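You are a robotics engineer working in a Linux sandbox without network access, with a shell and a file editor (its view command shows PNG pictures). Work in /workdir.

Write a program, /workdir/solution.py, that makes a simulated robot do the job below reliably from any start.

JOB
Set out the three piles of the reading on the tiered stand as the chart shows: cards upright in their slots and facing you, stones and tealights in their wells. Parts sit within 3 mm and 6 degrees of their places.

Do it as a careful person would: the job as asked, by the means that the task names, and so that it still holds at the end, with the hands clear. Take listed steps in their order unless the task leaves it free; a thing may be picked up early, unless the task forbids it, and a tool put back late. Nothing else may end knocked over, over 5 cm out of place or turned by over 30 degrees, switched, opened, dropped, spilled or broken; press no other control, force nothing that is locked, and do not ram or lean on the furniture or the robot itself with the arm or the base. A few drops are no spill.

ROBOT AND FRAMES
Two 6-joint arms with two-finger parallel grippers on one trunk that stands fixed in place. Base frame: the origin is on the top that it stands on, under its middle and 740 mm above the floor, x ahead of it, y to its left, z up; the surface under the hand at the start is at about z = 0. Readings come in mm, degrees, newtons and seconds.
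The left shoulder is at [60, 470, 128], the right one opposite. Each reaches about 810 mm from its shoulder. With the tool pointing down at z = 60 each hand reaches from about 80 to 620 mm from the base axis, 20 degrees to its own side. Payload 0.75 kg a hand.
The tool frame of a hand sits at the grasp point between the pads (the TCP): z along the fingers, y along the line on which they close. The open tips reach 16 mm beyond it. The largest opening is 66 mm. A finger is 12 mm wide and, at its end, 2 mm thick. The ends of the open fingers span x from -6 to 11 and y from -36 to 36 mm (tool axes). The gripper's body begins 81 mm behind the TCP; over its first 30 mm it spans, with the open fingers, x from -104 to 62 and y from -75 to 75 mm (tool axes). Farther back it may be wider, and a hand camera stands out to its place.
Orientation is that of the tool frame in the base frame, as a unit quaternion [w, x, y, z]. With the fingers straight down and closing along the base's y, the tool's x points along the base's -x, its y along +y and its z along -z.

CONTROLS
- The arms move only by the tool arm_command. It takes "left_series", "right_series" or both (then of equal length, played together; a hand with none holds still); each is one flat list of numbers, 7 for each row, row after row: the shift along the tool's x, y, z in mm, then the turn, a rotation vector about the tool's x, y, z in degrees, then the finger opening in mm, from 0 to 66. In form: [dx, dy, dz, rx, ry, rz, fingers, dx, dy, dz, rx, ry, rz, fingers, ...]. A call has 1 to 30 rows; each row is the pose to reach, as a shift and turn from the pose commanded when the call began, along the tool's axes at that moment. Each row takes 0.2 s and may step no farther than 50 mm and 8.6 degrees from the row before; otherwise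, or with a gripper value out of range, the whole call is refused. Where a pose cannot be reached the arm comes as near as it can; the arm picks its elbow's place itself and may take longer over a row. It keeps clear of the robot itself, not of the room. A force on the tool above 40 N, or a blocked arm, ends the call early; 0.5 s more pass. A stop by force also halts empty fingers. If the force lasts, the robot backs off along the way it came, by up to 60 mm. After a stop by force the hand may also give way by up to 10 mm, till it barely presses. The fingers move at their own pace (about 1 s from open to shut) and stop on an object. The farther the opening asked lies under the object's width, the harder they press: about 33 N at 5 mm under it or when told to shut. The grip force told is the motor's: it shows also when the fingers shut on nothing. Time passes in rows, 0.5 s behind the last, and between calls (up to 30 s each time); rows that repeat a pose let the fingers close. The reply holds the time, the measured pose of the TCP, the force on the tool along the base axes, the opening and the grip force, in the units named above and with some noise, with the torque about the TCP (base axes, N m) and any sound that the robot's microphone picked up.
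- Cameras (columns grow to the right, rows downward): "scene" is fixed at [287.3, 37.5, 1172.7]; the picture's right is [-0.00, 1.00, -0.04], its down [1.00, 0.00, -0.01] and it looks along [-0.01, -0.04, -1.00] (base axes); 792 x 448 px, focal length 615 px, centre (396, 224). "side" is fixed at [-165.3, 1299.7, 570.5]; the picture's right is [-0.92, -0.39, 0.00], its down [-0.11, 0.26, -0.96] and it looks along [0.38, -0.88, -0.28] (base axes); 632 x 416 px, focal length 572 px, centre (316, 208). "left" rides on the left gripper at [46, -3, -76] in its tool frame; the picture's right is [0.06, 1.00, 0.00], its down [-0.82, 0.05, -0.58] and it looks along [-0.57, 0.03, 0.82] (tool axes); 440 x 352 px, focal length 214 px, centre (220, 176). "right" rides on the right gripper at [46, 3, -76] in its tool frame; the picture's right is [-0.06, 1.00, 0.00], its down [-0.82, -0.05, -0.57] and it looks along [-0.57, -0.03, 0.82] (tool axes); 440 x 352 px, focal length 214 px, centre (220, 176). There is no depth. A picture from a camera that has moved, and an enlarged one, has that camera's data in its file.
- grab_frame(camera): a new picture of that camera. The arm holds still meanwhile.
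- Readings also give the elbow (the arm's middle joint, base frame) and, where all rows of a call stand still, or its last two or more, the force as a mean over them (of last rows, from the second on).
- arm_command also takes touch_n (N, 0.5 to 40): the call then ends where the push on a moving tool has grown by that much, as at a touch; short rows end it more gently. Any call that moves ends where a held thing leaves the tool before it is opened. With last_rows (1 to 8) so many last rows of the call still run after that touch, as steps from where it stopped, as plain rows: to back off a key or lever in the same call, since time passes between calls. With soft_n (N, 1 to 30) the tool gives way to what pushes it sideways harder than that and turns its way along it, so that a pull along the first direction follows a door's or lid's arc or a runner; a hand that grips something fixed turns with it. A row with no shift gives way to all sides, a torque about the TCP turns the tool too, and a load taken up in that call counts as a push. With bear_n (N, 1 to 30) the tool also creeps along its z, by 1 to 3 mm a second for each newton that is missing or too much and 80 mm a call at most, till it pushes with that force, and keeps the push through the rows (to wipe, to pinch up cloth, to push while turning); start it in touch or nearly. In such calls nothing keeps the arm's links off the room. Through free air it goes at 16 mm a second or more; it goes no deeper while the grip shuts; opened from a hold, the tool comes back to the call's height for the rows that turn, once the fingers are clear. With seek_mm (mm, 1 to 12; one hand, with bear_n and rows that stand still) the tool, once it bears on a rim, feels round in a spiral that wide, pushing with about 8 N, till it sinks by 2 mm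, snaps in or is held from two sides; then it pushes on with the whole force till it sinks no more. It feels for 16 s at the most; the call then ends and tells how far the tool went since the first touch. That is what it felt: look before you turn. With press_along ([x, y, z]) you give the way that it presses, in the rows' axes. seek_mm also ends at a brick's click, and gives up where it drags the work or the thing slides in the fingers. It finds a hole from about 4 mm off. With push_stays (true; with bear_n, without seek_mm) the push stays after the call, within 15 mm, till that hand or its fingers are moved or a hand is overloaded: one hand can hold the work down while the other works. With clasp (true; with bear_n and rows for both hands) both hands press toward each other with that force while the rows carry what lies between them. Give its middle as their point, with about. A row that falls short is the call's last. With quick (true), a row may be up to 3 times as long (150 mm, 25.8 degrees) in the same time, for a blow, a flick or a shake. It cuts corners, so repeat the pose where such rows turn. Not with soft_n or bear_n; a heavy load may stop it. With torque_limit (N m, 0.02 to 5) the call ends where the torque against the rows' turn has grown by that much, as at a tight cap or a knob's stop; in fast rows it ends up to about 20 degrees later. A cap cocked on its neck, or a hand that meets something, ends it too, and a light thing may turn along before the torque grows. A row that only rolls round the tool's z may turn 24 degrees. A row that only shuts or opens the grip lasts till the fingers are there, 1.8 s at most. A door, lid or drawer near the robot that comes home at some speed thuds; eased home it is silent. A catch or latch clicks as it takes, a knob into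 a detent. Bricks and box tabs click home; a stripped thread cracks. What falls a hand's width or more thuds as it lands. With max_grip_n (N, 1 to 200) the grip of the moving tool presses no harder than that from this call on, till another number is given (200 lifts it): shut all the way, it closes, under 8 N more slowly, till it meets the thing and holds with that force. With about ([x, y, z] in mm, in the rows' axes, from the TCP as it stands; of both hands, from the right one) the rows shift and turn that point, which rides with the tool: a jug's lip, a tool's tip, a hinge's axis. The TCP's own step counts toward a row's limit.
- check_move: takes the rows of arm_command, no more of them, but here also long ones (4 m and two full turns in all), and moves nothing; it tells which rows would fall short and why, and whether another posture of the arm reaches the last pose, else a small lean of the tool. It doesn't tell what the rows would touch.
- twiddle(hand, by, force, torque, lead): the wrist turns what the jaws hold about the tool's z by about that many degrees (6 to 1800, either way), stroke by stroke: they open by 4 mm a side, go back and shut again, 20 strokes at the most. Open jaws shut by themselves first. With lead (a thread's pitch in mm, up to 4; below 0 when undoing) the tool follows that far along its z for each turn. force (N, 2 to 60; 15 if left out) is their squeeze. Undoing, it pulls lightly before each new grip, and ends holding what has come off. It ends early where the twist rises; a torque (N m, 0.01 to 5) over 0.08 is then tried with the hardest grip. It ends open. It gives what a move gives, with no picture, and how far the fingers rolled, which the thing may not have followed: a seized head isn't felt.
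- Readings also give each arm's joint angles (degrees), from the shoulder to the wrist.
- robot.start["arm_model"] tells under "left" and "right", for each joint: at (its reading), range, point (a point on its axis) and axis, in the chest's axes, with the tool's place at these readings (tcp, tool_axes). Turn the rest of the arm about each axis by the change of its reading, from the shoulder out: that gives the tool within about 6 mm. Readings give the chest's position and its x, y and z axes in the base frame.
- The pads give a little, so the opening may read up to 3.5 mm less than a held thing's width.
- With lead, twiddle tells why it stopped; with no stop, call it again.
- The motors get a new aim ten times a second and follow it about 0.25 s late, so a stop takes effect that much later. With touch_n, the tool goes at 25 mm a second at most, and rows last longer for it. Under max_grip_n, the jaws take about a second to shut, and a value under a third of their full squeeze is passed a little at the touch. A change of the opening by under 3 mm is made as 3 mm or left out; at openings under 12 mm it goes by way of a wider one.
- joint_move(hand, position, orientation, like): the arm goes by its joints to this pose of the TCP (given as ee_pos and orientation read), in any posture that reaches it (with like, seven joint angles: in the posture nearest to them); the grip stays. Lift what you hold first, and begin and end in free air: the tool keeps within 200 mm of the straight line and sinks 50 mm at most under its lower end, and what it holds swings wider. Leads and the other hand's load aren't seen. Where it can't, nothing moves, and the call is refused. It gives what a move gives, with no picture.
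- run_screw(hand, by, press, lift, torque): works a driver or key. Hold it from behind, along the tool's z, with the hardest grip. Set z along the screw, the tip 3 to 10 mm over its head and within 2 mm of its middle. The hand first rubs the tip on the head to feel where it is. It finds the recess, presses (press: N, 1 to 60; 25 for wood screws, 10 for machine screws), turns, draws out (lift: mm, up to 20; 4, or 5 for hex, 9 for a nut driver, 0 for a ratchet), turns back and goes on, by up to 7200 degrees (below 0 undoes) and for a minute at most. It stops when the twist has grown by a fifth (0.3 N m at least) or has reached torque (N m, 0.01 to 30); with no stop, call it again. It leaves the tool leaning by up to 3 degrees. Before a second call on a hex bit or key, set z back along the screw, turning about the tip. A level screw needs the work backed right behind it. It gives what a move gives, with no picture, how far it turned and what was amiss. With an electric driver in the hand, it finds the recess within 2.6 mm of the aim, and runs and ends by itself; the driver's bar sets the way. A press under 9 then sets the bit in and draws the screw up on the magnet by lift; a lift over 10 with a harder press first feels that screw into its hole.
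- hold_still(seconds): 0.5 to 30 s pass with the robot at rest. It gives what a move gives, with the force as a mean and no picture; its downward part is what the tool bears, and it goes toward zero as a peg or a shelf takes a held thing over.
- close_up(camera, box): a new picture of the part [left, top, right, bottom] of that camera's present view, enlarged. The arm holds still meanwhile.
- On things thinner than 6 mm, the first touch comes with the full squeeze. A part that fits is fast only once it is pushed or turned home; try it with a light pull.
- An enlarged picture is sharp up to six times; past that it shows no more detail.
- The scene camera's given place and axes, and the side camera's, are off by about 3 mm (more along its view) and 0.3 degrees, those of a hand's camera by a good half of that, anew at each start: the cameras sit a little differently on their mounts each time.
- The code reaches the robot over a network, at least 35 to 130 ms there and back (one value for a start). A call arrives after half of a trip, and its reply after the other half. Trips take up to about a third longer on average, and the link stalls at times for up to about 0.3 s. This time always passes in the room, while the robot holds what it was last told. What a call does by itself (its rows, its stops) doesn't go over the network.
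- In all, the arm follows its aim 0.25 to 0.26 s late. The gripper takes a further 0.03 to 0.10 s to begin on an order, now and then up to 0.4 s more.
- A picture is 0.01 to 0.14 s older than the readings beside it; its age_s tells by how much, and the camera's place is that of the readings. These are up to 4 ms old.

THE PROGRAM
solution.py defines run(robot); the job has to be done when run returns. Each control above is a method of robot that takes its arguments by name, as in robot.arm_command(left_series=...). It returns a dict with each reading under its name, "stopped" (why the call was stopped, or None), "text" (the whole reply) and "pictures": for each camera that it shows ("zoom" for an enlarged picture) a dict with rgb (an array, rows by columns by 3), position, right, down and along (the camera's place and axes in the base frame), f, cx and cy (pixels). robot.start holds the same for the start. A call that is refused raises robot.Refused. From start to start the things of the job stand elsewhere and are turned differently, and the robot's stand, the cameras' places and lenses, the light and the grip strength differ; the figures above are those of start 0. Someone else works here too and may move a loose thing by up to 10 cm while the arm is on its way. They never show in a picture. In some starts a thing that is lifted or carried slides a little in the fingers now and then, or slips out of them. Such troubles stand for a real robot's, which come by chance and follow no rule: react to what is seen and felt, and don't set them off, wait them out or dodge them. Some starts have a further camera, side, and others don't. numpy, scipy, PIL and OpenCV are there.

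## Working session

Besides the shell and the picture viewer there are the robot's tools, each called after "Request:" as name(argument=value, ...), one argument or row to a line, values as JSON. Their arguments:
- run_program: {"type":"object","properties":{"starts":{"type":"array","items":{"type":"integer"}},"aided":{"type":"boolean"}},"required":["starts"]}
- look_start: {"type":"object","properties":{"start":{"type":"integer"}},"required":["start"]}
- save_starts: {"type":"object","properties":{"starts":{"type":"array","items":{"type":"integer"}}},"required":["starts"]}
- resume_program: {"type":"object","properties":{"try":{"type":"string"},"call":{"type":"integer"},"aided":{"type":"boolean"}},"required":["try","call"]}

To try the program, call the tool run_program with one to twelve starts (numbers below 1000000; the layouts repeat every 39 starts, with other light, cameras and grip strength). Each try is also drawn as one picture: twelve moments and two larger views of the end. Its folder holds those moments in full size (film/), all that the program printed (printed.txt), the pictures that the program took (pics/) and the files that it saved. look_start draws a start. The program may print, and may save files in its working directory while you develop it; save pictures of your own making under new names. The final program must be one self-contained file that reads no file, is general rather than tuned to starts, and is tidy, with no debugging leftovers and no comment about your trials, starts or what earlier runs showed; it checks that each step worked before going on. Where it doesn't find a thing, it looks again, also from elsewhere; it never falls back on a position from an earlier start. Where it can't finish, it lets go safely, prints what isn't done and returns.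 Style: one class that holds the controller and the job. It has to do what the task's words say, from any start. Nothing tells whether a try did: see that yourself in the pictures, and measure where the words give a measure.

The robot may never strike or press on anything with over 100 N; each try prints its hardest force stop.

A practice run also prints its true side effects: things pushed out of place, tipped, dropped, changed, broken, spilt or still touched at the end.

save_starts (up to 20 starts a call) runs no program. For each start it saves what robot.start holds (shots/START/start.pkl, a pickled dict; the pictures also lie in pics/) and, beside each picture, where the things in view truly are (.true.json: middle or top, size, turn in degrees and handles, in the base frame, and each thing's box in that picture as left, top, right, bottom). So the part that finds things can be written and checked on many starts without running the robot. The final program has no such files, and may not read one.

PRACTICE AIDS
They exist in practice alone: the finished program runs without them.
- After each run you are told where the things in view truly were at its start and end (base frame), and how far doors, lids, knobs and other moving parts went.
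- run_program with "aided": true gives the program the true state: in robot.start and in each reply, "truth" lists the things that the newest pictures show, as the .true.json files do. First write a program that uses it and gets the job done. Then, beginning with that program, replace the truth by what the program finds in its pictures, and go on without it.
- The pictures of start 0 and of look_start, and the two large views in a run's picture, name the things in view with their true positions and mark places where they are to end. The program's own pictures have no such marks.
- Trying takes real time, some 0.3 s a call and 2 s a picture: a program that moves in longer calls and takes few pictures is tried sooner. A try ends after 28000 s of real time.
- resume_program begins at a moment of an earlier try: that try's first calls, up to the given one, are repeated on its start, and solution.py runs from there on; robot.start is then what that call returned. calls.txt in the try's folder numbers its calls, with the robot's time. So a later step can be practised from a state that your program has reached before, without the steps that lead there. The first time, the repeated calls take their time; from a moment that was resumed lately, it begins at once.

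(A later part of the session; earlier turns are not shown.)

```bash
cd /workdir; cat src/f_handle.py
```

```text
    # ---- planning a carry

    def slot(self, step, pile):
        x = STEP_START + (step + 0.5) * STEP_DEPTH
        return Record(pose=self.stand @ frame((x, PILE_YS[pile], STEP_TOPS[step] - SLOT_DEPTH)),
                      depth=SLOT_DEPTH)

    def well(self, kind, pile):
        well = WELLS[kind]
        return Record(pose=self.stand @ frame((WELL_X, PILE_YS[pile] + well.y,
                                               TRAY_TOP - well.depth)), depth=well.depth)

    def stopovers(self, thing):
        """Free places where a thing can be set down, to be taken again in another way."""
        if thing.kind == "card":
            stops = [self.slot(step, pile) for step in range(3) for pile in range(3)]
            stops += [Record(pose=rack, depth=RACK_DEPTH) for rack in self.racks]
        else:
            stops, (radius, _, half) = [], HALF_SIZES[thing.kind]
            for x, y, level in [(-160, y, 0) for y in (-130, 0, 130)] + [
                    (0, y, MAT_TOP) for y in (-238, 238)]:
                spot = place(self.stand, (x, y, level))
                poses = [pose_about(thing.kind, spot + half * UP)]
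                if thing.kind == "stone":
                    poses += [pose_about(thing.kind, spot + radius * UP, axes[:, 0])
                              for axes in turn(2, np.arange(0, 360, 45))]
                stops += [Record(pose=pose, depth=0.0) for pose in poses]
        return [stop for stop in stops if self.vacant(thing, stop)]

    def vacant(self, thing, target):
        balls = moved_balls(target.pose, thing_balls(thing.kind))
        return clearance(balls[None], self.loose([thing]))[0] > (8 if target.depth else 24)

    @staticmethod
    def grips(kind):
        """Tool poses in a thing's frame, and a cost for each."""
        if kind == "card":
            tilt, yaw, across = [a.ravel() for a in np.meshgrid(
                np.arange(-50, 51, 10), (-90, 90), (-28, -14, 0, 14, 28))]
        else:
            tilt = np.arange(-120, 121, 7.5) if kind == "stone" else np.arange(-45, 46, 7.5)
            yaw = across = 0 * tilt
        axes = pointing_down(yaw, tilt)
        pads = np.c_[0 * across, across, 0 * across + GRIP_HEIGHT[kind]]
        return frame(pads - axes @ PAD, axes), np.abs(across) / 40

    @staticmethod
    def way_costs(arm, tools, hand, solids, wanted=True):
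        """What it costs an arm to take each of some ways, given as tool poses by steps."""
        q = inverse(arm.shoulder, tools)
        usable = wanted & in_range(q).all(0) & (np.ptp(q, axis=0).max(-1) < 30)
        gap = np.full(usable.shape, -99.0)
        if usable.any():
            balls = arm_balls(arm.shoulder, q[:, usable].reshape(-1, 6), hand)
            gap[usable] = clearance(balls[:, :-3], solids).reshape(len(q), -1).min(0)
        slack, q = np.minimum(q - JOINT_LOW, JOINT_HIGH - q).min((0, -1)), q[-1]
        cost = (np.maximum(0, 7 - gap) ** 2 / 6 + 20 * (gap < 0.8) + 4 * np.maximum(0, 4 - slack)
                + np.maximum(0, 55 - q[..., 2]) ** 2 / 300 + np.maximum(0, 40 - q[..., 4]) / 12
                + (q[..., 3] / 90) ** 2 + (q[..., 5] / 170) ** 6)
        return np.where(gap > -4.5, cost, np.inf)

    def reach_costs(self, arm, thing, pose, grips, width, rise, spin=15):
        """Cost and tool pose of each grip on a thing at a pose, for each spin about its axis."""
        spins = frame(axes=turn(2, np.arange(0, 360, 360 if thing.kind == "card" else spin)))
        tools = pose @ spins[:, None] @ grips
        ways = np.array([shifted(tools, share * rise * UP) for share in (0, 0.35, 1)])
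        slant, askew = angle_between(tools[..., :3, 2], -UP), np.abs(tools[..., 2, 1])
        costs = self.way_costs(arm, ways, gripper_balls(width, 6.0), self.obstacles([thing]),
                               (slant < 70) & (askew < 0.5))
        return costs + 8 * askew + (slant / 48) ** 2, tools

    def put_costs(self, arm, thing, target, grips):
        lift = min(target.depth, 6)
        costs, tools = self.reach_costs(arm, thing, shifted(target.pose, lift * UP), grips,
                                        LET_GO_WIDTHS[thing.kind], target.depth + PUT_RISE - lift)
        return costs, shifted(tools, -lift * UP)

    @staticmethod
    def as_taken(thing):
        """The pose in which the fingers will hold a thing, and how wide they open for it.
        A card that leans back is partly righted, to keep the hand off the one behind."""
        excess = 0.0
        if thing.kind == "card":
            excess = np.clip(angle_between(thing.pose[:3, 0], UP) - 91.5, 0, 4)
        return (thing.pose @ frame(axes=turn(1, -excess)),
                OPEN_WIDTHS[thing.kind] + 2.2 * excess)

    def plan(self, thing):
        """The next leg of a thing's best way to its goal: the arm, the grip and the target."""
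        if thing.fallen:
            return self.plan_pick_up(thing, self.arms)
        grips, own_costs = self.grips(thing.kind)
        pose, width = self.as_taken(thing)
        picks = [self.reach_costs(arm, thing, pose, grips, width, PICK_RISE, 5) for arm in self.arms]

        def costs_at(target):
            return np.array([self.put_costs(arm, thing, target, grips)[0].min(0)
                             for arm in self.arms])

        def leg(target, put_costs):
            costs = own_costs + np.array([costs.min(0) for costs, _ in picks]) + put_costs
            which, grip = np.unravel_index(costs.argmin(), costs.shape)
            spin = picks[which][0][:, grip].argmin()
            return Record(cost=costs.min(), arm=self.arms[which], target=target,
                          grip=invert(pose) @ picks[which][1][spin, grip])

        at_goal = costs_at(thing.goal)
        legs = [leg(thing.goal, at_goal)]
        if legs[0].cost > STOPOVER_COST:
            for stop in self.stopovers(thing):
                at_stop = costs_at(stop)
                legs.append(leg(stop, at_stop + STOPOVER_COST + (own_costs + at_stop + at_goal).min()))
        best = min(legs, key=lambda leg: leg.cost)
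        return best if np.isfinite(best.cost) else None

    # ---- taking a thing

    @staticmethod
    def holding(arm, thing):
        if thing.kind == "card":
            return arm.width < 2.5 and arm.squeeze > 1.12 * arm.idle_squeeze
        width = 2 * HALF_SIZES[thing.kind][0]
        return width - 7 < arm.width < width + 5

    def fit_near(self, view, part, pose, spread):
        """The fit of a part that is right before a hand's camera, or None."""
        self.classify(view)
        inside = paint(np.zeros(view.classes.shape, np.uint8), view,
                       place(pose, ring_points(part.kind)), 1) > 0
        own = inside & coloured_like(view, part)
        if own.sum() <= 0.2 * inside.sum():
            return None
        set_likeness(view, np.median(view.colours[own], axis=0))
        fit = fit_outline(part.kind, [Record(**{**vars(view), "balls": ()})], pose, spread,
                          self.blockers([part]), 2 * spread[0])
        self.fitted("near", view, part, fit)
        return fit if fit.share > 0.35 else None

    def pick(self, arm, thing, grip):
        """Take a thing and lift it clear."""
        self.park(self.other(arm))
        if thing.kind == "card" and not self.measure_card(arm, thing):
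            raise Trouble(f"{thing.name} is not where it was")
        pose, width = self.as_taken(thing)
        self.travel(arm, inverse(arm.shoulder, shifted(pose @ grip, PICK_RISE * UP)), width)
        if thing.kind != "card":
            pose = self.aim_at(arm, thing)
        thing.exact = False
        self.glide(arm, pose @ grip, 10.0)
        self.trim(arm, pose @ grip, PAD, 1.0)
        inside = invert(arm.tool) @ pose
        self.set_fingers(arm, 0.0)
        arm.held, arm.grip = thing, invert(squared(thing.kind, inside))
        self.stage("shut", arm)
        if not self.holding(arm, thing):
            raise Trouble(f"the fingers have missed {thing.name}")
        self.relax(arm)
        self.lift(arm, shifted(arm.tool, PICK_RISE * UP), width)

    def lift(self, arm, end, width):
        """Lift what has just been taken.  If it holds the hand back, leave it where it was."""
        start = arm.tool
        self.glide(arm, end, 9.0)
        self.stage("lifted", arm, end)
        if np.linalg.norm((end - arm.tool)[:3, 3]) > 14:
            self.glide(arm, start, 9.0)
            self.set_fingers(arm, width)
            raise Jam(f"{arm.held.name} is stuck fast")
        if not self.holding(arm, arm.held):
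            raise Trouble(f"{arm.held.name} has not come with the hand")

    def stage(self, *what):
        pass

    def aim_at(self, arm, part):
        """A part's pose as seen from just above it, to make sure that it is there."""
        middle = middle_of(part.kind, part.pose)
        view = self.zoom(arm, box_corners(middle, 34), 2.0)
        fit = self.fit_near(view, part, part.pose, (4, 4, 4, 1, 1, 1))
        if fit is not None:
            step = on_level(view, project(view, middle_of(part.kind, fit.pose)), middle[2]) - middle
            if np.linalg.norm(step) < 9:
                part.pose = shifted(part.pose, step)
                return part.pose
        part.exact = False
        raise Trouble(f"{part.name} has been moved")

    # ---- picking up a card that has fallen

    def plan_pick_up(self, card, arms):
        """The best way to get the fingers round a fallen card's rim, and round no other
        card with it, or None."""
        legs, solids = [], self.obstacles([card]) + [thing_solid("card", card.pose)]
        others = [body for body in self.loose([card]) if not body.round]
        for arm, slant in product(arms, (0, 14, 27, 38, 48)):
            (grips, costs), width = rim_grips(slant), 18 + 0.22 * slant
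            tools, rise = card.pose @ grips, PICK_RISE + 15 + 2 * slant
            ways = np.array([tools @ frame(-back * UP) for back in (0, 15, PICK_RISE)])
            costs += self.way_costs(arm, ways, gripper_balls(width, 6.0), solids,
                                    in_range(inverse(arm.shoulder, shifted(tools, rise * UP))))
            room = clearance((tools @ np.r_[PAD, 1])[:, None], others)
            costs += np.maximum(0, 34 - room) ** 2 / 15
            legs.append(Record(cost=costs.min(), arm=arm, target=card.goal,
                               grip=grips[costs.argmin()], width=width, rise=rise))
        best = min(legs, key=lambda leg: leg.cost)
        return best if np.isfinite(best.cost) else None

    def pinch(self, arm, pose, grip, width):
        """Run the fingers over the rim of a card at this pose, and shut them."""
        self.travel(arm, inverse(arm.shoulder, pose @ grip @ frame(-PICK_RISE * UP)), width)
        self.glide(arm, pose @ grip, 6.0)
        arm.grip = invert(squared("card", invert(arm.tool) @ pose))
        self.set_fingers(arm, 0.0)
        self.stage("shut", arm)

    def pick_up(self, arm, card):
        """Take a fallen card and lift it clear, the way that has most room."""
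        leg = self.measure_fallen(arm, card) and self.plan_pick_up(card, [arm])
        card.exact = False
        if not leg:
            raise Trouble(f"{card.name} does not lie as it did")
        self.stage("plan", leg, card)
        self.pinch(arm, card.pose, leg.grip, leg.width)
        arm.held = card
        self.relax(arm)
        steps = -leg.rise * unit(fan(-UP))
        ways = np.array([shifted(arm.tool, share * steps) for share in (0.15, 0.3, 0.6, 1)])
        load = moved_balls(invert(arm.tool) @ card.pose, thing_balls("card"))
        costs = self.way_costs(arm, ways, np.vstack([gripper_balls(0.0), load]), self.obstacles())
        self.lift(arm, ways[-1, (costs + 0.1 * np.arange(len(costs))).argmin()], leg.width)

    def airy_poses(self, arm, low, high):
        """Poses for an arm's load, in a box of the stand's frame, and a cost for each."""
        middles = place(self.stand, self.random.uniform(low, high, (6000, 3)))
        poses = (frame(middles, Rotation.from_quat(self.random.normal(size=(6000, 4))).as_matrix())
                 @ frame(-HALF_SIZES[arm.held.kind][2] * UP))
        hand = self.hand_balls(arm) + [0, 0, 0, 12]
        costs = self.way_costs(arm, (poses @ arm.grip)[None], hand, self.obstacles())
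        return poses[costs < 15], costs[costs < 15]

    def show_card(self, arm):
        """Hold a card with its face toward the scene camera."""
        poses, costs = self.airy_poses(arm, (-130, -150, 250), (0, 150, 380))
        eye, face = self.scene_pose[:3, 3], face_points()[::20, ::16].reshape(-1, 3)
        costs += (angle_between(-poses[:, :3, 0], eye - poses[:, :3, 3]) / 20) ** 2
        q = inverse(arm.shoulder, poses @ arm.grip)
        balls, others = arm_balls(arm.shoulder, q, gripper_balls(0.0)), self.balls_now(self.other(arm))
        for i in np.argsort(costs)[:40]:
            costs[i] += 20 * hidden(eye, place(poses[i], face), (),
                                    np.vstack([balls[i], others])).mean() - 20
        if len(costs):
            self.travel(arm, q[costs.argmin()])

    def check_grip(self, arm):
        """See how a card lies in the fingers, and which way up."""
        card = arm.held
        self.park(self.other(arm))
        for _ in range(3):
            self.show_card(arm)
            pose = arm.tool @ invert(arm.grip)
            middle = middle_of("card", pose)
            view = self.zoom(None, box_corners(middle, 95))
            for fit in self.fallen_fits([view], card, [middle], [pose])[:1]:
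                self.fitted("held", view, card, fit)
                inside = invert(arm.tool) @ fit.pose
                ray = middle_of("card", inside) - place(invert(arm.tool), view.pose[:3, 3])
                error = ray * middle_of("card", inside)[1] / ray[1]
                if shows_face(view, fit.pose) and np.linalg.norm(error) < 30 and fit.count > 120:
                    arm.grip = invert(squared("card", shifted(inside, -error)))
                    return
        raise Trouble(f"{card.name} is not to be seen in the hand")

    def errand_costs(self, arm, card, grips):
        """What it costs to set a card down somewhere, with each of these grips."""
        costs = [self.put_costs(arm, card, stop, grips)[0][0]
                 + STOPOVER_COST * (np.linalg.norm(stop.pose - card.goal.pose) > 9)
                 for stop in self.stopovers(card)]
        by_head = (grips @ np.r_[PAD, 1])[:, 2] > CARD_HEIGHT - 22
        return np.where(by_head, np.min(costs, axis=0, initial=np.inf), np.inf)

    def plan_meeting(self, giver, taker):
        """A pose at which to pass a card on, and the grip, by its head if it can be."""
        (grips, grip_costs), hand = rim_grips(0), gripper_balls(HAND_OVER_WIDTH, 6.0)
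        given = moved_balls(giver.grip, hand)
        balls = np.array([moved_balls(grip, hand) for grip in grips])
        apart = np.linalg.norm(balls[:, :, None, :3] - given[:, :3], axis=-1)
        gaps = np.minimum((apart - balls[..., 3:] - given[:, 3]).min((1, 2)),
                          2 * clearance(balls, [thing_solid("card", frame())]))
        grip_costs += (np.minimum(self.errand_costs(taker, giver.held, grips), 40)
                       + np.maximum(0, 24 - gaps) ** 2 / 3 + np.where(gaps > 12, 0, np.inf))
        poses, pose_costs = self.airy_poses(giver, (-130, -120, 250), (20, 120, 400))
        backs, meetings = frame(np.outer((0, -PICK_RISE), UP))[:, None], []
        free = in_range(inverse(giver.shoulder, poses @ giver.grip @ backs[1]))
        for i in np.argsort(grip_costs)[:30]:
            costs = grip_costs[i] + pose_costs + self.way_costs(
                taker, poses @ grips[i] @ backs, hand + [0, 0, 0, 12], self.obstacles(), free)
            meetings += [(costs[k], poses[k], grips[i]) for k in np.argsort(costs)[:5]]
        for cost, pose, grip in sorted(meetings, key=lambda meeting: meeting[0]):
            mine, its = [arm_balls(arm.shoulder, inverse(arm.shoulder, (pose @ own)[None]), hand)
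                         for arm, own in ((giver, giver.grip), (taker, grip))]
            if np.isfinite(cost) and ball_clearance(mine, its[0]) > 14:
                return pose, grip
        raise Trouble(f"there is no way to pass {giver.held.name} from hand to hand")

    def hand_over(self, giver):
        """Try to pass a card to the other hand; the arm that holds it then."""
        card, taker = giver.held, self.other(giver)
        pose, grip = self.plan_meeting(giver, taker)
        self.travel(giver, inverse(giver.shoulder, pose @ giver.grip))
        self.pinch(taker, giver.tool @ invert(giver.grip), grip, HAND_OVER_WIDTH)
        keeper = taker if self.holding(taker, card) else giver
        empty = self.other(keeper)
        keeper.held, empty.held = card, None
        self.set_fingers(empty, HAND_OVER_WIDTH)
        self.glide(empty, forward(empty.shoulder, empty.goal) @ frame(-PICK_RISE * UP), 8.0)
        return keeper

    def regrip(self, arm):
        """Pass a card between the hands till one holds it fit to be set down; that arm."""
        for _ in range(5):
            self.check_grip(arm)
            if self.errand_costs(arm, arm.held, arm.grip[None])[0] < 15:
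                return arm
            arm = self.hand_over(arm)
        raise Trouble(f"{arm.held.name} cannot be taken by its head")

    # ---- setting a thing down

    def post_watcher(self, arm, target):
        """Bring the other hand's camera to where it sees a card go into a slot."""
        watcher = self.other(arm)
        points = place(target.pose, [(-3, y, z) for y in (-40, 0, 40) for z in (22, 70, 110, 150)])
        wishes = self.ahead(*[(1, arm.side * across, -down) for across, down in (
            (1.3, 1.0), (1.0, 0.9), (1.7, 1.3), (1.3, 1.6), (0.7, 1.0), (1.0, 1.8), (0.3, 1.2))])
        return watcher if self.face(watcher, points, wishes, (280, 320, 250, 370)) else None

    def gauge(self, arm, watcher):
        """Measure how the load hangs in the hand, and where it is against the stand."""
        thing, pose = arm.held, arm.tool @ invert(arm.grip)
        if not self.holding(arm, thing):
            raise Trouble(f"{thing.name} has slipped")
        if watcher is None:
            return
        view = self.look(watcher)
        if thing.kind == "card":
            pose = self.fit_card(view, thing, pose, (4, 8, 6, 4, 0.8, 0.8), 16)
            if pose is not None:
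                pose = shifted(pose, self.ahead((0, SIDE_VIEW_BIAS * arm.side, 0))[0])
                arm.grip = arm.aim = invert(pose) @ arm.tool
        else:
            firm, loose = [self.fit_near(view, thing, pose, spread) for spread in (
                (1.2, 1.2, 1.2, 0.7, 0.7, 0.01), (5, 5, 5, 10, 10, 0.01))]
            fit = loose if loose and (not firm or loose.count > firm.count + 12) else firm
            pose = pose if fit is None else fit.pose
            before = invert(view.pose) @ pose
            self.steady(view, 0.3, [thing_solid(thing.kind, pose, 2.0)])
            arm.grip, arm.aim = invert(pose) @ arm.tool, invert(view.pose @ before) @ arm.tool
        self.stage("gauged", arm)

    def hover(self, arm, watcher, pose):
        """Bring the load to a pose, correcting by sight."""
        for _ in range(4):
            self.glide(arm, pose @ arm.aim, 10.0)
            self.gauge(arm, watcher)
            miss = difference(pose, arm.tool @ invert(arm.aim))
            if np.linalg.norm(miss[:2]) < 3.5 and np.linalg.norm(miss[3:5]) < 2:
                return
        if np.linalg.norm(miss[:3]) > 10:
            self.relax(arm)
            raise Trouble(f"something is in the way of {arm.held.name}")

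    def lower(self, arm, pose, depth):
        """Lower the load till it bears; whether it has gone in, rather than on the rim.
        A card's foot is eased against the near wall of its slot on the way."""
        tool, foot = pose @ arm.aim, invert(arm.aim)[:3, 3]

        def height():
            return place(arm.tool, foot)[2] - pose[2, 3]

        def lag():
            return (arm.tool - forward(arm.shoulder, arm.goal))[2, 3]

        self.shift(arm, (depth + 3.5 - height()) * UP)
        self.trim(arm, tool, foot, 0.6)
        free, entry, aside = lag(), None, None
        for _ in range(16):
            before = height()
            self.shift(arm, -3.5 * UP, 0.0 if aside is None else aside)
            inside = height() < min(0.55 * depth, 5) or not depth
            self.stage("down", arm, height(), lag() - free)
            stalled = before - height() < 1.3 and lag() - free > (3.5 if inside else 7)
            if stalled or lag() - free > 10 or height() < -10:
                break
            if arm.held.kind == "card" and height() < depth - 4:
                entry = arm.tool if entry is None else entry
                aside = self.wrist_step(arm, shifted(entry, -3 * pose[:3, 0]), foot, 0.9)
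        self.relax(arm)
        return inside

    def stand_up(self, arm, watcher, card, seat):
        """Tip a card that leans back between the open fingers upright; whether it is.

        Its slot leaves a card room to lean too far, and it stays up only if it is quite
        plumb.  With its foot at the near wall, that wall stops it just there.
        """
        tip = np.array([1.0, 0.0, FINGERTIP])
        off = place(invert(seat) @ arm.tool, tip)[0]
        self.trim(arm, shifted(arm.tool, (-2.8 - off) * seat[:3, 0]), tip, 0.6)
        for width in (12.0, 9.5, 7.0, 4.5):
            self.set_fingers(arm, width, LET_GO_WIDTHS["card"])
            if watcher is not None:
                self.see_card(watcher, card)
            self.stage("toss", arm, card, seat, width, place(invert(seat) @ arm.tool, tip)[0])
            if not card.exact or difference(seat, card.pose)[4] < 0.9:
                break
        return not card.exact or -0.35 < difference(seat, card.pose)[4] < 0.9

    def put(self, arm, target):
        """Set the load down in a place, let go and draw back."""
        thing, arm.aim = arm.held, arm.grip
        costs, tools = self.put_costs(arm, thing, target, arm.grip[None])
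        seat = tools[costs.argmin(), 0] @ invert(arm.grip)
        pose = seat @ frame(axes=turn(1, 2.0 * (thing.kind == "card")))
        self.travel(arm, inverse(arm.shoulder,
                                 shifted(pose @ arm.grip, (target.depth + PUT_RISE) * UP)))
        watcher = self.post_watcher(arm, target) if thing.kind == "card" else arm
        self.gauge(arm, watcher)
        for x, y in SEARCH:
            trial = shifted(pose, self.ahead((x, y, 0))[0])
            self.hover(arm, watcher, shifted(trial, (target.depth + 10) * UP))
            if self.lower(arm, trial, target.depth):
                break
            self.shift(arm, 8 * UP)
        else:
            self.shift(arm, PUT_RISE * UP)
            raise Trouble(f"{thing.name} does not go in")
        self.stage("seated", arm)
        self.set_fingers(arm, LET_GO_WIDTHS[thing.kind])
        arm.held, thing.pose, thing.fallen = None, seat, False
        thing.let_go, thing.lost_at = self.time, seat[:3, 3]
        if thing.kind == "card":
            thing.plumb = self.stand_up(arm, watcher, thing, seat)
        self.glide(arm, shifted(arm.tool, PICK_RISE * UP))
        if thing.kind == "card" and watcher is not None:
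            self.see_card(watcher, thing)
        self.stage("off", arm, thing)
```

```bash
cd /workdir; cat src/g_job.py; cat dev/dbg.py dev/full.py dev/exp7.py
```

```text
    # ---- the job

    def in_place(self, thing):
        """Whether a thing has been seen to sit in its slot or well.  These centre what is
        down in them, and what rests on their rims is higher or tilted."""
        if thing.pose is None or not thing.exact:
            return False
        miss = difference(thing.goal.pose, thing.pose)
        return (np.linalg.norm(miss[:2]) < 6.5 and abs(miss[2]) < 5
                and angle_between(thing.pose[:3, 2], UP) < SEATED_TILTS[thing.kind])

    def locate(self, thing):
        """Make sure that a thing's exact pose is known."""
        if thing.kind == "card":
            if not thing.exact:
                self.find_card(thing)
            return
        if thing.pose is None:
            for arm in self.arms:
                self.park(arm)
            self.find_parts()
        if thing.pose is None:
            thing.false_leads.clear()
            raise Trouble(f"{thing.name} is not to be seen")
        if not thing.exact:
            self.measure_part(thing)

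    def nearest_arm(self, pose):
        return min(self.arms, key=lambda arm: np.linalg.norm(arm.shoulder - pose[:3, 3]))

    def carry(self, thing, leg):
        """Take a thing along one leg; if it will not go there, set it down elsewhere."""
        arm = leg.arm
        try:
            if thing.fallen:
                self.pick_up(arm, thing)
            else:
                self.pick(arm, thing, leg.grip)
            self.follow_stand()
            if thing.fallen:
                arm = self.regrip(arm)
            stops = sorted(self.stopovers(thing),
                           key=lambda stop: np.linalg.norm(stop.pose - leg.target.pose))
            for target in [thing.goal] * 2 * (leg.target is thing.goal) + stops:
                try:
                    if self.vacant(thing, target) and np.isfinite(
                            self.put_costs(arm, thing, target, arm.grip[None])[0].min()):
                        return self.put(arm, target)
                except Trouble as trouble:
                    if arm.held is None or not self.holding(arm, thing):
                        raise
                    print(trouble)
                    self.follow_stand()
        finally:
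            for arm in self.arms:
                self.free_hand(arm)

    def free_hand(self, arm):
        """After a mishap, open a hand and draw it back.  A load is first brought down low."""
        if arm.adrift:
            self.anchor(arm)
        if arm.held is None:
            return
        thing = arm.held
        try:
            if self.holding(arm, thing):
                poses, _ = self.airy_poses(arm, (-200, -200, 10), (-130, 200, 70))
                for pose in sorted(poses, key=lambda pose: middle_of(thing.kind, pose)[2])[:1]:
                    self.travel(arm, inverse(arm.shoulder, pose @ arm.grip))
        finally:
            arm.held, thing.exact = None, False
            thing.lost_at = middle_of(thing.kind, arm.tool @ invert(arm.grip))
            self.stage("lost", arm, thing)
            self.set_fingers(arm, OPEN_WIDTHS[thing.kind])
            self.glide(arm, arm.tool @ frame(-PICK_RISE * UP))

    def bring(self, thing):
        """Bring a thing to its place, leg by leg, and see that it sits there."""
        for _ in range(6):
            unseen = thing.pose is None
            try:
                self.locate(thing)
                thing.done = thing.plumb and self.in_place(thing)
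                ready = not thing.done and (thing.fallen or self.vacant(thing, thing.goal))
                leg = self.plan(thing) if ready else None
                self.stage("plan", leg, thing)
                if leg is None:
                    thing.exact = thing.done
                    return
                self.carry(thing, leg)
            except Trouble as trouble:
                print(trouble)
                self.follow_stand()
                if isinstance(trouble, Jam) or (unseen and thing.pose is None):
                    return

    def in_turn(self):
        """What is left to do: the parts first, then the cards, the longest reach first."""
        def rank(thing):
            if thing.pose is None:
                return 2, 0
            if thing.kind != "card":
                return 0, thing.pose[0, 3]
            return 1, -np.linalg.norm((self.nearest_arm(thing.pose).shoulder
                                       - thing.goal.pose[:3, 3])[:2])

        return sorted((thing for thing in self.things if not thing.done), key=rank)

    def inspect(self):
        """Look once more at all that has been set down, when it has had time to settle."""
        for arm in self.arms:
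            self.park(arm)
        self.follow_stand()
        placed = sorted((thing for thing in self.things if thing.done),
                        key=lambda thing: (thing.kind == "card", thing.let_go))
        for thing in placed:
            thing.exact = False
        for thing in placed:
            while thing.kind == "card" and self.time < thing.let_go + SETTLING_TIME:
                self.take(self.robot.hold_still(seconds=30))
            try:
                self.locate(thing)
            except Trouble as trouble:
                print(trouble)
            thing.done = self.in_place(thing)
            self.stage("plan", None, thing)

    def lay_out(self):
        try:
            self.survey()
            for _ in range(4):
                for thing in self.in_turn():
                    self.bring(thing)
                self.inspect()
                if not self.in_turn():
                    break
        except (Trouble, self.robot.Refused) as trouble:
            print(f"Giving up: {trouble}")
        for arm in self.arms:
            try:
                self.park(arm)
            except (Trouble, self.robot.Refused) as trouble:
                print(trouble)
        left = [thing.name for thing in self.in_turn()] if self.things else ["the whole reading"]
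        print("Not done: " + ", ".join(left) if left else "The reading is set out.")


def run(robot):
    Reading(robot).lay_out()


import pickle, time, traceback
np.set_printoptions(suppress=True, precision=1, linewidth=200)
TNAMES={'top card of pile 1':'moon card','middle card of pile 1':'heart card','low card of pile 1':'river card','top card of pile 2':'flame card','middle card of pile 2':'sun card','low card of pile 2':'key card',
 'top card of pile 3':'leaf card','middle card of pile 3':'star card','low card of pile 3':'feather card','green stone':'jade marker','pink stone':'rose quartz marker','blue stone':'lapis marker','yellow tealight':'yellow tealight','teal tealight':'teal tealight','pink tealight':'pink tealight'}
def tname(t): return next(v for k,v in TNAMES.items() if k in t.name)
def r1(x): return np.round(np.asarray(x,float),1)
class Debug(Reading):
    limit=4000
    def __init__(s, robot):
        s.log=[]; s.truth={}; s.calls=-1; s.tag=''; s.t0=time.time(); s.notes=open('notes.txt','w'); s.t=0; s.fresh={}
        class Spy:
            start=robot.start; Refused=robot.Refused
            def __getattr__(_,n):
                def f(**k):
                    s.calls+=1
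                    if s.t>s.limit: raise KeyError('budget')
                    r=getattr(robot,n)(**k); s.t=r.get('t',s.t)
                    if r.get('pictures'): s.fresh={t['name']:t for t in r.get('truth') or []}; s.truth.update(s.fresh)
                    if r.get('stopped') or 'ound' in r['text'].replace('round',''): s.say('REPLY',r.get('stopped'),[l for l in r['text'].split('\n') if 'ound' in l],r.get('left_joint angles'),r.get('right_joint angles'))
                    return r
                return f
        s.calls=0
        super().__init__(Spy())
    def say(s,*a):
        print(f'[{s.calls} t={s.t:.0f} p{len(s.log)-1}]',*a,file=s.notes,flush=True)
    def view(s, picture, arm):
        v=super().view(picture, arm)
        if not any(picture is p for p in s.robot.start['pictures'].values()):
            pic=dict(picture); pic['rgb']=cv2.imencode('.png',picture['rgb'])[1]
            s.log.append(dict(pic=pic,pose=v.pose.copy(),balls=v.balls.astype(np.float32),camera=v.camera,tag=s.tag,t=s.t,call=s.calls,truth=s.fresh,
               arms=[dict(read_q=a.read_q,error=a.error.copy(),mount=a.mount,base=a.base,tool=a.tool,width=a.width,grip=getattr(a,'grip',None),held=a.held and a.held.name) for a in s.arms],
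               things=[dict(name=t.name,kind=t.kind,pose=t.pose,exact=t.exact) for t in s.things],racks=list(s.racks),chart=s.chart,stand=s.stand))
            v.n=len(s.log)-1; v.truth=s.fresh
        return v
    def anchor(s,arm,*a):
        s.say('ANCHOR',arm.name,r1(arm.q-arm.goal) if arm.goal is not None else ''); super().anchor(arm,*a)
    def hand_over(s,giver):
        s.say('== hand_over from',giver.name,'pad',r1(place(giver.grip,PAD)[1:])); t=super().hand_over(giver); s.say('   now pad',r1(place(t.grip,PAD)[1:])); return t
    def check_grip(s,arm):
        g=arm.grip; super().check_grip(arm); s.say('== grip changed by',r1(difference(invert(g)@frame(place(g,PAD)),invert(arm.grip)@frame(place(g,PAD)))))
    def fit_stand(s,*a):
        if not hasattr(s,'mat'): s.mat=s.stand
        return super().fit_stand(*a)
    def W(s):
        y0=round(s.mat[1,3]/50)*50
        return frame((291,y0,0))@invert(s.mat)
    def vs(s,thing,pose,truth=None):
        t=(s.fresh if truth is None else truth).get(tname(thing))
        if t is None or pose is None: return 'no truth'
        p=s.W()@pose
        return f"err {r1(middle_of(thing.kind,p)-t['centre'])} tilt {angle_between(p[:3,2],UP):.1f}/{t.get('tilt')}"
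    def fitted(s,what,view,thing,fit):
        if what=='scene':
            s.say('   scene',fit.count,round(fit.share,2),np.round(difference(s.mat,fit.pose)[[0,1,5]],2).tolist())
        elif what=='stand':
            s.say('   steady',view.camera,fit.count,round(fit.share,2),r1(difference(view.pose,fit.pose)))
        else: s.say('   fit',what,tname(thing),view.camera,fit.count,round(fit.share,2),s.vs(thing,fit.pose,view.truth))
    def stage(s,what,arm,*a):
        if what=='plan':
            leg,t=arm,a[0]; s.tag=tname(t)
            if leg is None: s.say('== DONE' if t.done else '== NO PLAN',tname(t),None if t.pose is None else r1(middle_of(t.kind,t.pose)-middle_of(t.kind,t.goal.pose)),None if t.pose is None else r1(angle_between(t.pose[:3,2],UP)),'true',s.off(t)); return
            T=t.pose@leg.grip
            if t.fallen: s.say('== pickup',tname(t),leg.arm.name,round(leg.cost,1),'w',leg.width,'pad',r1(place(leg.grip,PAD)[1:]),'z',T[:3,2].round(2).tolist(),'at',r1(middle_of('card',t.pose)),'tilt',round(angle_between(t.pose[:3,2],UP))); return
            s.say('== plan',tname(t),leg.arm.name,round(leg.cost,1),'goal' if leg.target is t.goal else ('stop',r1(leg.target.pose[:3,3]),r1(leg.target.pose[:3,2])),'z',T[:3,2].round(2).tolist(),'at',r1(middle_of(t.kind,t.pose)),'off',r1(middle_of(t.kind,t.pose)-middle_of(t.kind,t.goal.pose)))
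        elif what=='shut': s.say('  shut',arm.width,arm.squeeze,'idle',arm.idle_squeeze)
        elif what=='gauged': s.say('  gauged foot-goal',r1(difference(arm.held.goal.pose,arm.tool@invert(arm.aim))[:5]),'sq',arm.squeeze)
        elif what=='down': s.downs=getattr(s,'downs',[])+[f'{a[0]:.1f}/{a[1]:.1f}']
        elif what=='seated': s.say('  seated',*s.downs,r1(difference(arm.held.goal.pose,arm.tool@invert(arm.aim))[:5]),'pad',r1(place(invert(arm.held.goal.pose)@arm.tool@invert(arm.aim),(0,0,128))[0])); s.downs=[]
        elif what=='toss': s.say('  toss',a[2],'tip',round(a[3],1),'w',arm.width,'lean',round(difference(a[1],a[0].pose)[4],1),'true',s.off(a[0]))
        elif what=='lifted': s.say('  lifted lag',r1((a[0]-arm.tool)[:3,3]))
        elif what=='lost':
            s.say('  LOST',tname(a[0]),'tool',r1(arm.tool[:3,3]))
        elif what=='lean': s.say('  lean',round(a[1],1),'true',s.off(a[0]))
        elif what=='off':
            s.say('  off true',s.off(a[0]))
    def off(s,t):
        x=s.fresh.get(tname(t))
        return None if x is None else (r1(x['centre']-middle_of(t.kind,s.W()@t.goal.pose)).tolist(),x.get('tilt'))
    def save(s):
        pickle.dump(dict(log=s.log,stand=s.mat,scene_pose=s.scene_pose,greys=s.greys,start=s.robot.start,things=[{k:(vars(v) if k=='goal' else v) for k,v in vars(t).items()} for t in s.things],error=[a.error for a in s.arms]),open('log.pkl','wb'))
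        _print('calls',s.calls,'pics',len(s.log),'t',round(s.t),'real',round(time.time()-s.t0),'cpu',round(time.process_time()))
_print=print; QUIET=True
def debug_run(robot,f):
    global print
    j=Debug(robot)
    def print(*a,**k):
        if 'file' not in k: j.say('PRINT',*a)
        if "file" in k or not QUIET: _print(*a,**k)
    try: f(j)
    except Exception as e: _print('BUDGET' if e.args==('budget',) else traceback.format_exc()[-1200:])
    finally: j.save()
def run(robot): debug_run(robot,lambda j:j.lay_out())
def install_drops(j,rng):
    """j.drop=True makes the next plain carry lose its load somewhere on the way"""
    send=j.send; j.drop=False; j.lifted=False
    def send2(arm,poses,widths=None):
        if j.drop and arm.held is not None and widths is None and len(poses)>9 and j.lifted:
            k=int(rng.integers(1,len(poses))); j.drop=False
            poses=poses[:k+2]; w=[0.0]*(k-1)+[14.0]*3
            try: send(arm,poses,w[:len(poses)])
            except Trouble: pass
            j.set_fingers(arm,0.0) if not arm.adrift else None
            for e in j.arms: j.assume_command(e); e.adrift=True
            j.say('== DROPPED at',r1(arm.tool[:3,3]))
            raise Trouble("dropped on purpose")
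        return send(arm,poses,widths)
    j.send=send2; pk=j.pick
    def pick(*a):
        j.lifted=False; pk(*a); j.lifted=True
    j.pick=pick

def exp(j):
    j.limit=3300
    rng=np.random.default_rng(int(abs(j.robot.start['left_ee_pos'][0])*10)+5)
    install_drops(j,rng); bring=j.bring; n=[0]; drops={int(rng.integers(0,6)),*(6+rng.choice(9,2,replace=False)).tolist()}
    def bring2(t):
        j.drop=n[0] in drops; d=j.drop; n[0]+=1; bring(t)
        if d: j.say('== RESULT',tname(t),t.done)
    j.bring=bring2; j.lay_out(); _print('left',[tname(t) for t in j.in_turn()])
def run(robot):
    debug_run(robot,exp)
```

```bash
cd /workdir; sed -n 1,290p src/e_look.py
```

```text
    # ---- looking

    def view(self, picture, arm):
        pose = self.camera_pose(arm, arm.error, arm.read_q) if arm else self.scene_pose
        balls = [arm_balls(a.shoulder, a.q[None], gripper_balls(a.width))[0] for a in self.arms]
        view = make_view(picture, given_pose(picture) if pose is None else pose, np.vstack(balls))
        view.camera = arm.name if arm else "scene"
        return view

    def look(self, arm=None):
        """A picture from an arm's camera, or else from the scene camera."""
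        camera = arm.name if arm else "scene"
        return self.view(self.robot.grab_frame(camera=camera)["pictures"][camera], arm)

    def zoom(self, arm, points, most=6.0):
        """An enlarged picture of the part of a camera's view that holds these points."""
        camera = arm.name if arm else "scene"
        whole = self.view(self.robot.start["pictures"][camera], arm)
        pixels = np.clip(project(whole, np.asarray(points, float)), 0, whole.size)
        scale = np.clip((np.ptp(pixels, axis=0) / whole.size).max(), 1 / most, 1)
        size = np.ceil(scale * whole.size / 2) * 2
        corner = np.clip((pixels.min(0) + pixels.max(0) - size) // 2, 0, whole.size - size)
        box = np.r_[corner, corner + size].astype(int).tolist()
        view = self.view(self.robot.close_up(camera=camera, box=box)["pictures"]["zoom"], arm)
        view.zoom = view.f / whole.f
        return view

    def vantage(self, arm, points, wishes, distances, yaws=range(-180, 180, 30), skip=()):
        """Joint angles from which the camera has these points in plain view, or None.

        wishes are directions to look in and distances how far off, the best first.
        """
        points = np.atleast_2d(points)
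        rank, distance, yaw, aim = [a.ravel() for a in np.meshgrid(
            range(len(wishes)), np.array(distances, float), yaws, range(len(SIGHTS)))]
        sight = unit(wishes)[rank]
        axes = pointing_down(yaw)
        axes = swing((axes @ SIGHTS[aim, :, None])[..., 0], sight) @ axes
        eyes = (points.min(0) + points.max(0)) / 2 - distance[:, None] * sight
        tools = frame(eyes - axes @ arm.mount[:3, 3], axes)
        q = inverse(arm.shoulder, tools)
        cost = (np.minimum(0.4 * rank, 0.8 + 0.1 * rank) + np.abs(distance - distances[0]) / 80
                + np.linalg.norm((q - arm.q) * TRAVEL, axis=1) / 700 + 0.3 * aim
                + np.maximum(0, 45 - q[:, 2]) / 30)
        usable = np.flatnonzero(in_range(q))
        if len(usable):
            gaps = self.gaps(arm, q[usable], self.hand_balls(arm, WIDEST), self.obstacles())
            usable = usable[gaps > 16]
        view = self.view(self.robot.start["pictures"][arm.name], arm)
        blockers, others = self.blockers(skip), self.balls_now(self.other(arm))
        own, best = gripper_balls(WIDEST), (np.inf, None)
        for i in usable[np.argsort(cost[usable])]:
            if cost[i] > best[0]:
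                break
            view.pose = tools[i] @ arm.mount
            view.balls = np.vstack([others, moved_balls(tools[i], own)])
            missed = 1 - (seen(view, points, blockers) & in_picture(view, points, 12)).mean()
            if missed < 0.7 and cost[i] + 12 * missed < best[0]:
                best = cost[i] + 12 * missed, q[i]
        return best[1]

    def face(self, arm, points, wishes, distances, **options):
        """Bring an arm's camera to where it sees these points; False if there is no way."""
        q = self.vantage(arm, points, wishes, distances, **options)
        if q is not None:
            self.travel(arm, q, WIDEST)
        return q is not None

    def ahead(self, *directions):
        """Directions of the stand's frame, in the base frame."""
        return np.array(directions, float) @ self.stand[:3, :3].T

    # ---- calibration

    def steady(self, view, doubt=0.25, also=()):
        """Correct a view's camera pose by what it shows of the stand."""
        fit = resect(view, moved_edges(self.stand, stand_edges()), self.blockers() + list(also),
                     doubt)
        self.fitted("stand", view, None, fit)
        if fit.count >= 12 and fit.share > 0.45:
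            view.pose = fit.pose
        return fit

    def sight_stand(self, arm):
        """Find the stand in the arm's picture and refine what is known of the arm."""
        view = self.look(arm)
        fit = self.steady(view, (7.5, 3, 3, 1.5, 1)[min(len(arm.sightings), 4)])
        if fit.count < 50 or fit.share < 0.5:
            return None
        slack = np.diag(np.square([0.2] * 3 + [0.05] * 3))
        spread = np.linalg.inv(fit.information / 2 + 1e-6 * np.eye(6)) + slack
        arm.sightings.append(Record(read_q=arm.read_q, pose=fit.pose,
                                    weight=np.linalg.cholesky(np.linalg.inv(spread)).T))

        def misses(error):
            parts = [s.weight @ difference(s.pose, self.camera_pose(arm, error, s.read_q))
                     for s in arm.sightings]
            return np.concatenate([part / (1 + part @ part / 40) ** 0.25 for part in parts]
                                  + [error / UNKNOWNS])

        before = arm.q
        arm.error = least_squares(misses, arm.error, x_scale=UNKNOWNS, max_nfev=25).x
        self.correct(arm)
        arm.goal = arm.goal + arm.q - before
        return view

    def calibrate(self, arm):
        """Look at the stand from many postures, to learn where the arm truly is."""
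        side, views = arm.side, []
        forth, across = self.ahead((1, 0, 0), (0, -side, 0))
        postures = [((-10, 60), 0.2 * across, 330, 0), ((0, 110), 0.1 * across, 270, -80),
                    ((0, 110), 0.3 * across, 270, 80), ((0, -60), 0.9 * across, 280, 90),
                    ((0, -20), 0.6 * across, 260, -90), ((0, 60), 0.7 * forth, 270, 0),
                    ((-30, 130), -0.3 * forth, 260, -30), ((-20, -90), 1.3 * across, 260, -90)]
        for attempt in range(2):
            for (x, y), slant, distance, yaw in postures:
                wishes = [slant + more * across - UP for more in (0, 0.2, 0.45, 0.8)]
                if self.face(arm, place(self.stand, (x, side * y, 70)), wishes,
                             distance + 25 * attempt + np.array([0, 30, 60]), yaws=[side * yaw]):
                    views.append(self.sight_stand(arm))
            views = [view for view in views if view is not None]
            if len(views) >= 6:
                break
        if len(views) < 4:
            raise Trouble(f"the {arm.name} camera cannot make out the stand")
        self.learn_grey(views)

    def learn_grey(self, views):
        """Take a camera's colour cast from the grey mat."""
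        points = plan_grid(np.arange(-108, 150, 8.0), np.arange(-280, 280, 8.0), MAT_TOP)
        points, solids = place(self.stand, points.reshape(-1, 3)), stand_solids(self.stand)
        points = points[clearance(np.c_[points, np.full(len(points), 6.0)][:, None], solids) > 0]
        self.greys[views[0].camera] = hue(np.vstack(
            [colours_at(view, points)[seen(view, points, solids)] for view in views]))

    # ---- the survey

    def survey(self):
        """Find the stand and the chart, read the chart, and find the cards and parts."""
        for arm in self.arms:
            self.anchor(arm, 30.0)
        for arm in self.arms:
            self.park(arm)
            self.set_fingers(arm, 0.0)
            arm.idle_squeeze = arm.squeeze
            self.set_fingers(arm, WIDEST)
        self.find_furniture()
        for arm in self.arms:
            self.calibrate(arm)
            if not self.things:
                self.read_chart(arm)
            if self.things:
                self.find_cards(arm, arm.side, 0)
            self.park(arm)
        if not self.things:
            raise Trouble("the chart cannot be read")
        for attempt in range(4):
            for arm in self.arms:
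                if self.missing(cards=True):
                    self.find_cards(arm, arm.side if attempt < 3 else -arm.side, attempt)
                    self.park(arm)
        self.surveyed = True
        self.find_parts()

    def missing(self, cards):
        return [thing for thing in self.things
                if thing.pose is None and (thing.kind == "card") == cards]

    def find_furniture(self):
        for attempt in range(3):
            view = self.look()
            stand, fit = find_stand(view)
            view.pose = stand @ invert(fit.pose) @ view.pose
            chart = find_chart(view, stand)
            if fit.share > 0.55 and chart.share > 0.5:
                self.stand, self.chart, self.scene_pose = stand, chart.pose, view.pose
                self.learn_grey([view])
                view, fit = self.fit_stand(stand, stand_edges())
                view.pose = self.scene_pose = stand @ invert(fit.pose) @ view.pose
                self.landmarks = landmarks(view, stand)
                return
            for arm in self.arms:
                self.travel(arm, arm.q + [6 * arm.side, -8, 0, 0, 0, 0])
        raise Trouble("the stand or the chart is not to be seen")

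    def fit_stand(self, guess, edges):
        """An enlarged picture from the scene camera, and the fit of the stand in it."""
        view = self.zoom(None, place(guess, box_corners((0, 0, 45), (120, 192, 38))))
        solids = stand_solids(guess) + [
            thing_solid(thing.kind, guess @ invert(self.stand) @ thing.pose, 5.0)
            for thing in self.things if thing.pose is not None]
        fit = fit_edges([view], edges, guess, (6, 6, 0.01, 0.01, 0.01, 2),
                        view.zoom * np.array([4, 3, 2, 2]), solids, 0.7 * view.zoom ** 0.5)
        self.fitted("scene", view, None, fit)
        return view, fit

    def follow_stand(self):
        """The mat slides easily: see where it is now, with the stand and all else on it."""
        _, fit = self.fit_stand(self.stand, self.landmarks)
        if fit.share < 0.78:
            _, elsewhere = self.fit_stand(find_stand(self.look())[0], self.landmarks)
            fit = elsewhere if elsewhere.count > fit.count else fit
        if fit.share < 0.55 or fit.count < 50:
            return
        move = fit.pose @ invert(self.stand)
        for thing in self.things:
            thing.goal.pose = move @ thing.goal.pose
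            if thing.pose is not None and self.inset(middle_of(thing.kind, thing.pose)) > 0:
                thing.pose = move @ thing.pose
        self.stand, self.racks = fit.pose, [move @ rack for rack in self.racks]

    def inset(self, point):
        """How far within the mat's rim a point lies."""
        x, y, _ = place(invert(self.stand), point)
        return min(x - MAT_FRONT, MAT_BACK - x, MAT_HALF_WIDTH - abs(y))

    def on_stand(self, point):
        x, y, _ = place(invert(self.stand), point)
        return STAND_FRONT < x < STAND_BACK and abs(y) < STAND_HALF_WIDTH

    def read_chart(self, arm):
        """Learn from the chart which card and which parts go where."""
        faces, spots = {}, {}
        for attempt in range(3):
            for piles in ((0, 1, 2),) if attempt == 0 else ((0,), (1,), (2,)):
                if all((step, pile) in faces and (kind, pile) in spots
                       for pile in piles for step in range(3) for kind in WELLS):
                    continue
                ys = [CHART_COLUMNS[pile] + y for pile in piles for y in (24, -24)]
                points = place(self.chart, [(-2, y - 45 * (z < 50), z) for y in ys
                                            for z in (25, 60, 160, 260)])
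                wishes = self.ahead(*[(1, -arm.side * k, -0.6 - 0.3 * attempt)
                                      for k in (0.2, 0.4, 0.6, 0.9)])
                if not self.face(arm, points, wishes, (380, 430, 480, 330)):
                    continue
                fit = fit_edges([self.look(arm)], chart_edges(), self.chart, (9, 9, 6, 1, 1, 2),
                                (12, 8, 6, 4, 3, 2), tolerance=1.0)
                if fit.share > 0.55:
                    self.chart = fit.pose
                    self.read_piles(arm, piles, faces, spots)
        if len(faces) < 9 or len(spots) < 6:
            return
        self.things = [Record(kind="card", name=f"the {STEP_NAMES[step]} card of pile {pile + 1}",
                              face=face, edges=face_edges(face), back_edges=back_edges(),
                              goal=self.slot(step, pile))
                       for (step, pile), face in faces.items()]
        for kind in WELLS:
            names = [key for key in PART_COLOURS if key[1] == kind]
            unlike = [[np.linalg.norm(spots[kind, pile] - PART_COLOURS[key]) for key in names]
                      for pile in range(3)]
            self.things += [Record(kind=kind, colour=names[i][0], goal=self.well(kind, pile),
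                                   name=f"the {names[i][0]} {kind} of pile {pile + 1}")
                            for pile, i in zip(*linear_sum_assignment(unlike))]
        for thing in self.things:
            vars(thing).update(pose=None, exact=False, done=False, plumb=True, fallen=False,
                               let_go=0.0, lost_at=self.stand[:3, 3], false_leads=[])

    def read_piles(self, arm, piles, faces, spots):
        """Add the pictures of some piles' cards and the colours of their parts."""
        views = [self.zoom(arm, place(self.chart, box_corners((0, CHART_COLUMNS[pile] - 22, z),
                                                              (0, 50, half))))
                 for pile in piles for z, half in ((72, 53), (191, 69))]
        fit = fit_chart(views, self.chart)
        for view, pile in product(views, piles if fit.share > 0.6 else ()):
            for step in range(3):
                points = thumbnail_points(fit.pose, step, pile)
                if seen(view, points[::14, ::12].reshape(-1, 3)).all():
                    faces.setdefault((step, pile), sample(view.rgb, project(view, points)))
            for kind, (across, up) in CHART_SPOTS.items():
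                y = CHART_COLUMNS[pile]
                ring = place(fit.pose, turn(0, np.arange(0, 360, 30))[:, :, 1] * 6
                             + (0, y + across, up))
                paper = place(fit.pose, [(0, y - 29 + k, up) for k in (-2, 0, 2)])
                if seen(view, np.vstack([ring, paper])).all():
                    spots[kind, pile] = hue(colours_at(view, ring)) - hue(colours_at(view, paper))

    def find_cards(self, arm, side, attempt):
        """Look for the missing cards in the holders on one side of the stand."""
        middle = self.stand @ frame(((35, -30, 90, 35)[attempt], side * 345, 0))
        points = place(middle, box_corners((0, 0, 135), (115, 55, 18)))
        slants = (0.3, 0.5, 0, -0.3, 0.8) if side == arm.side else (1.0, 1.3, 1.6)
        wishes = self.ahead(*[(1, side * k, -1.3) for k in slants])
        if not self.face(arm, points, wishes, (330, 370, 290, 410, 460)):
            return
        view, cards = self.zoom(arm, points, 1.3), self.missing(cards=True)
        found = find_faces(view, [card.face for card in cards], middle)
        for (score, pose), card in sorted(zip(found, cards), key=lambda pair: -pair[0][0]):
            others = [other.pose for other in self.things if other.pose is not None]
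            if score > 0.72 and all(np.linalg.norm((other - pose)[:3, 3] * [1, 0.2, 1]) > 14
                                    for other in others):
```

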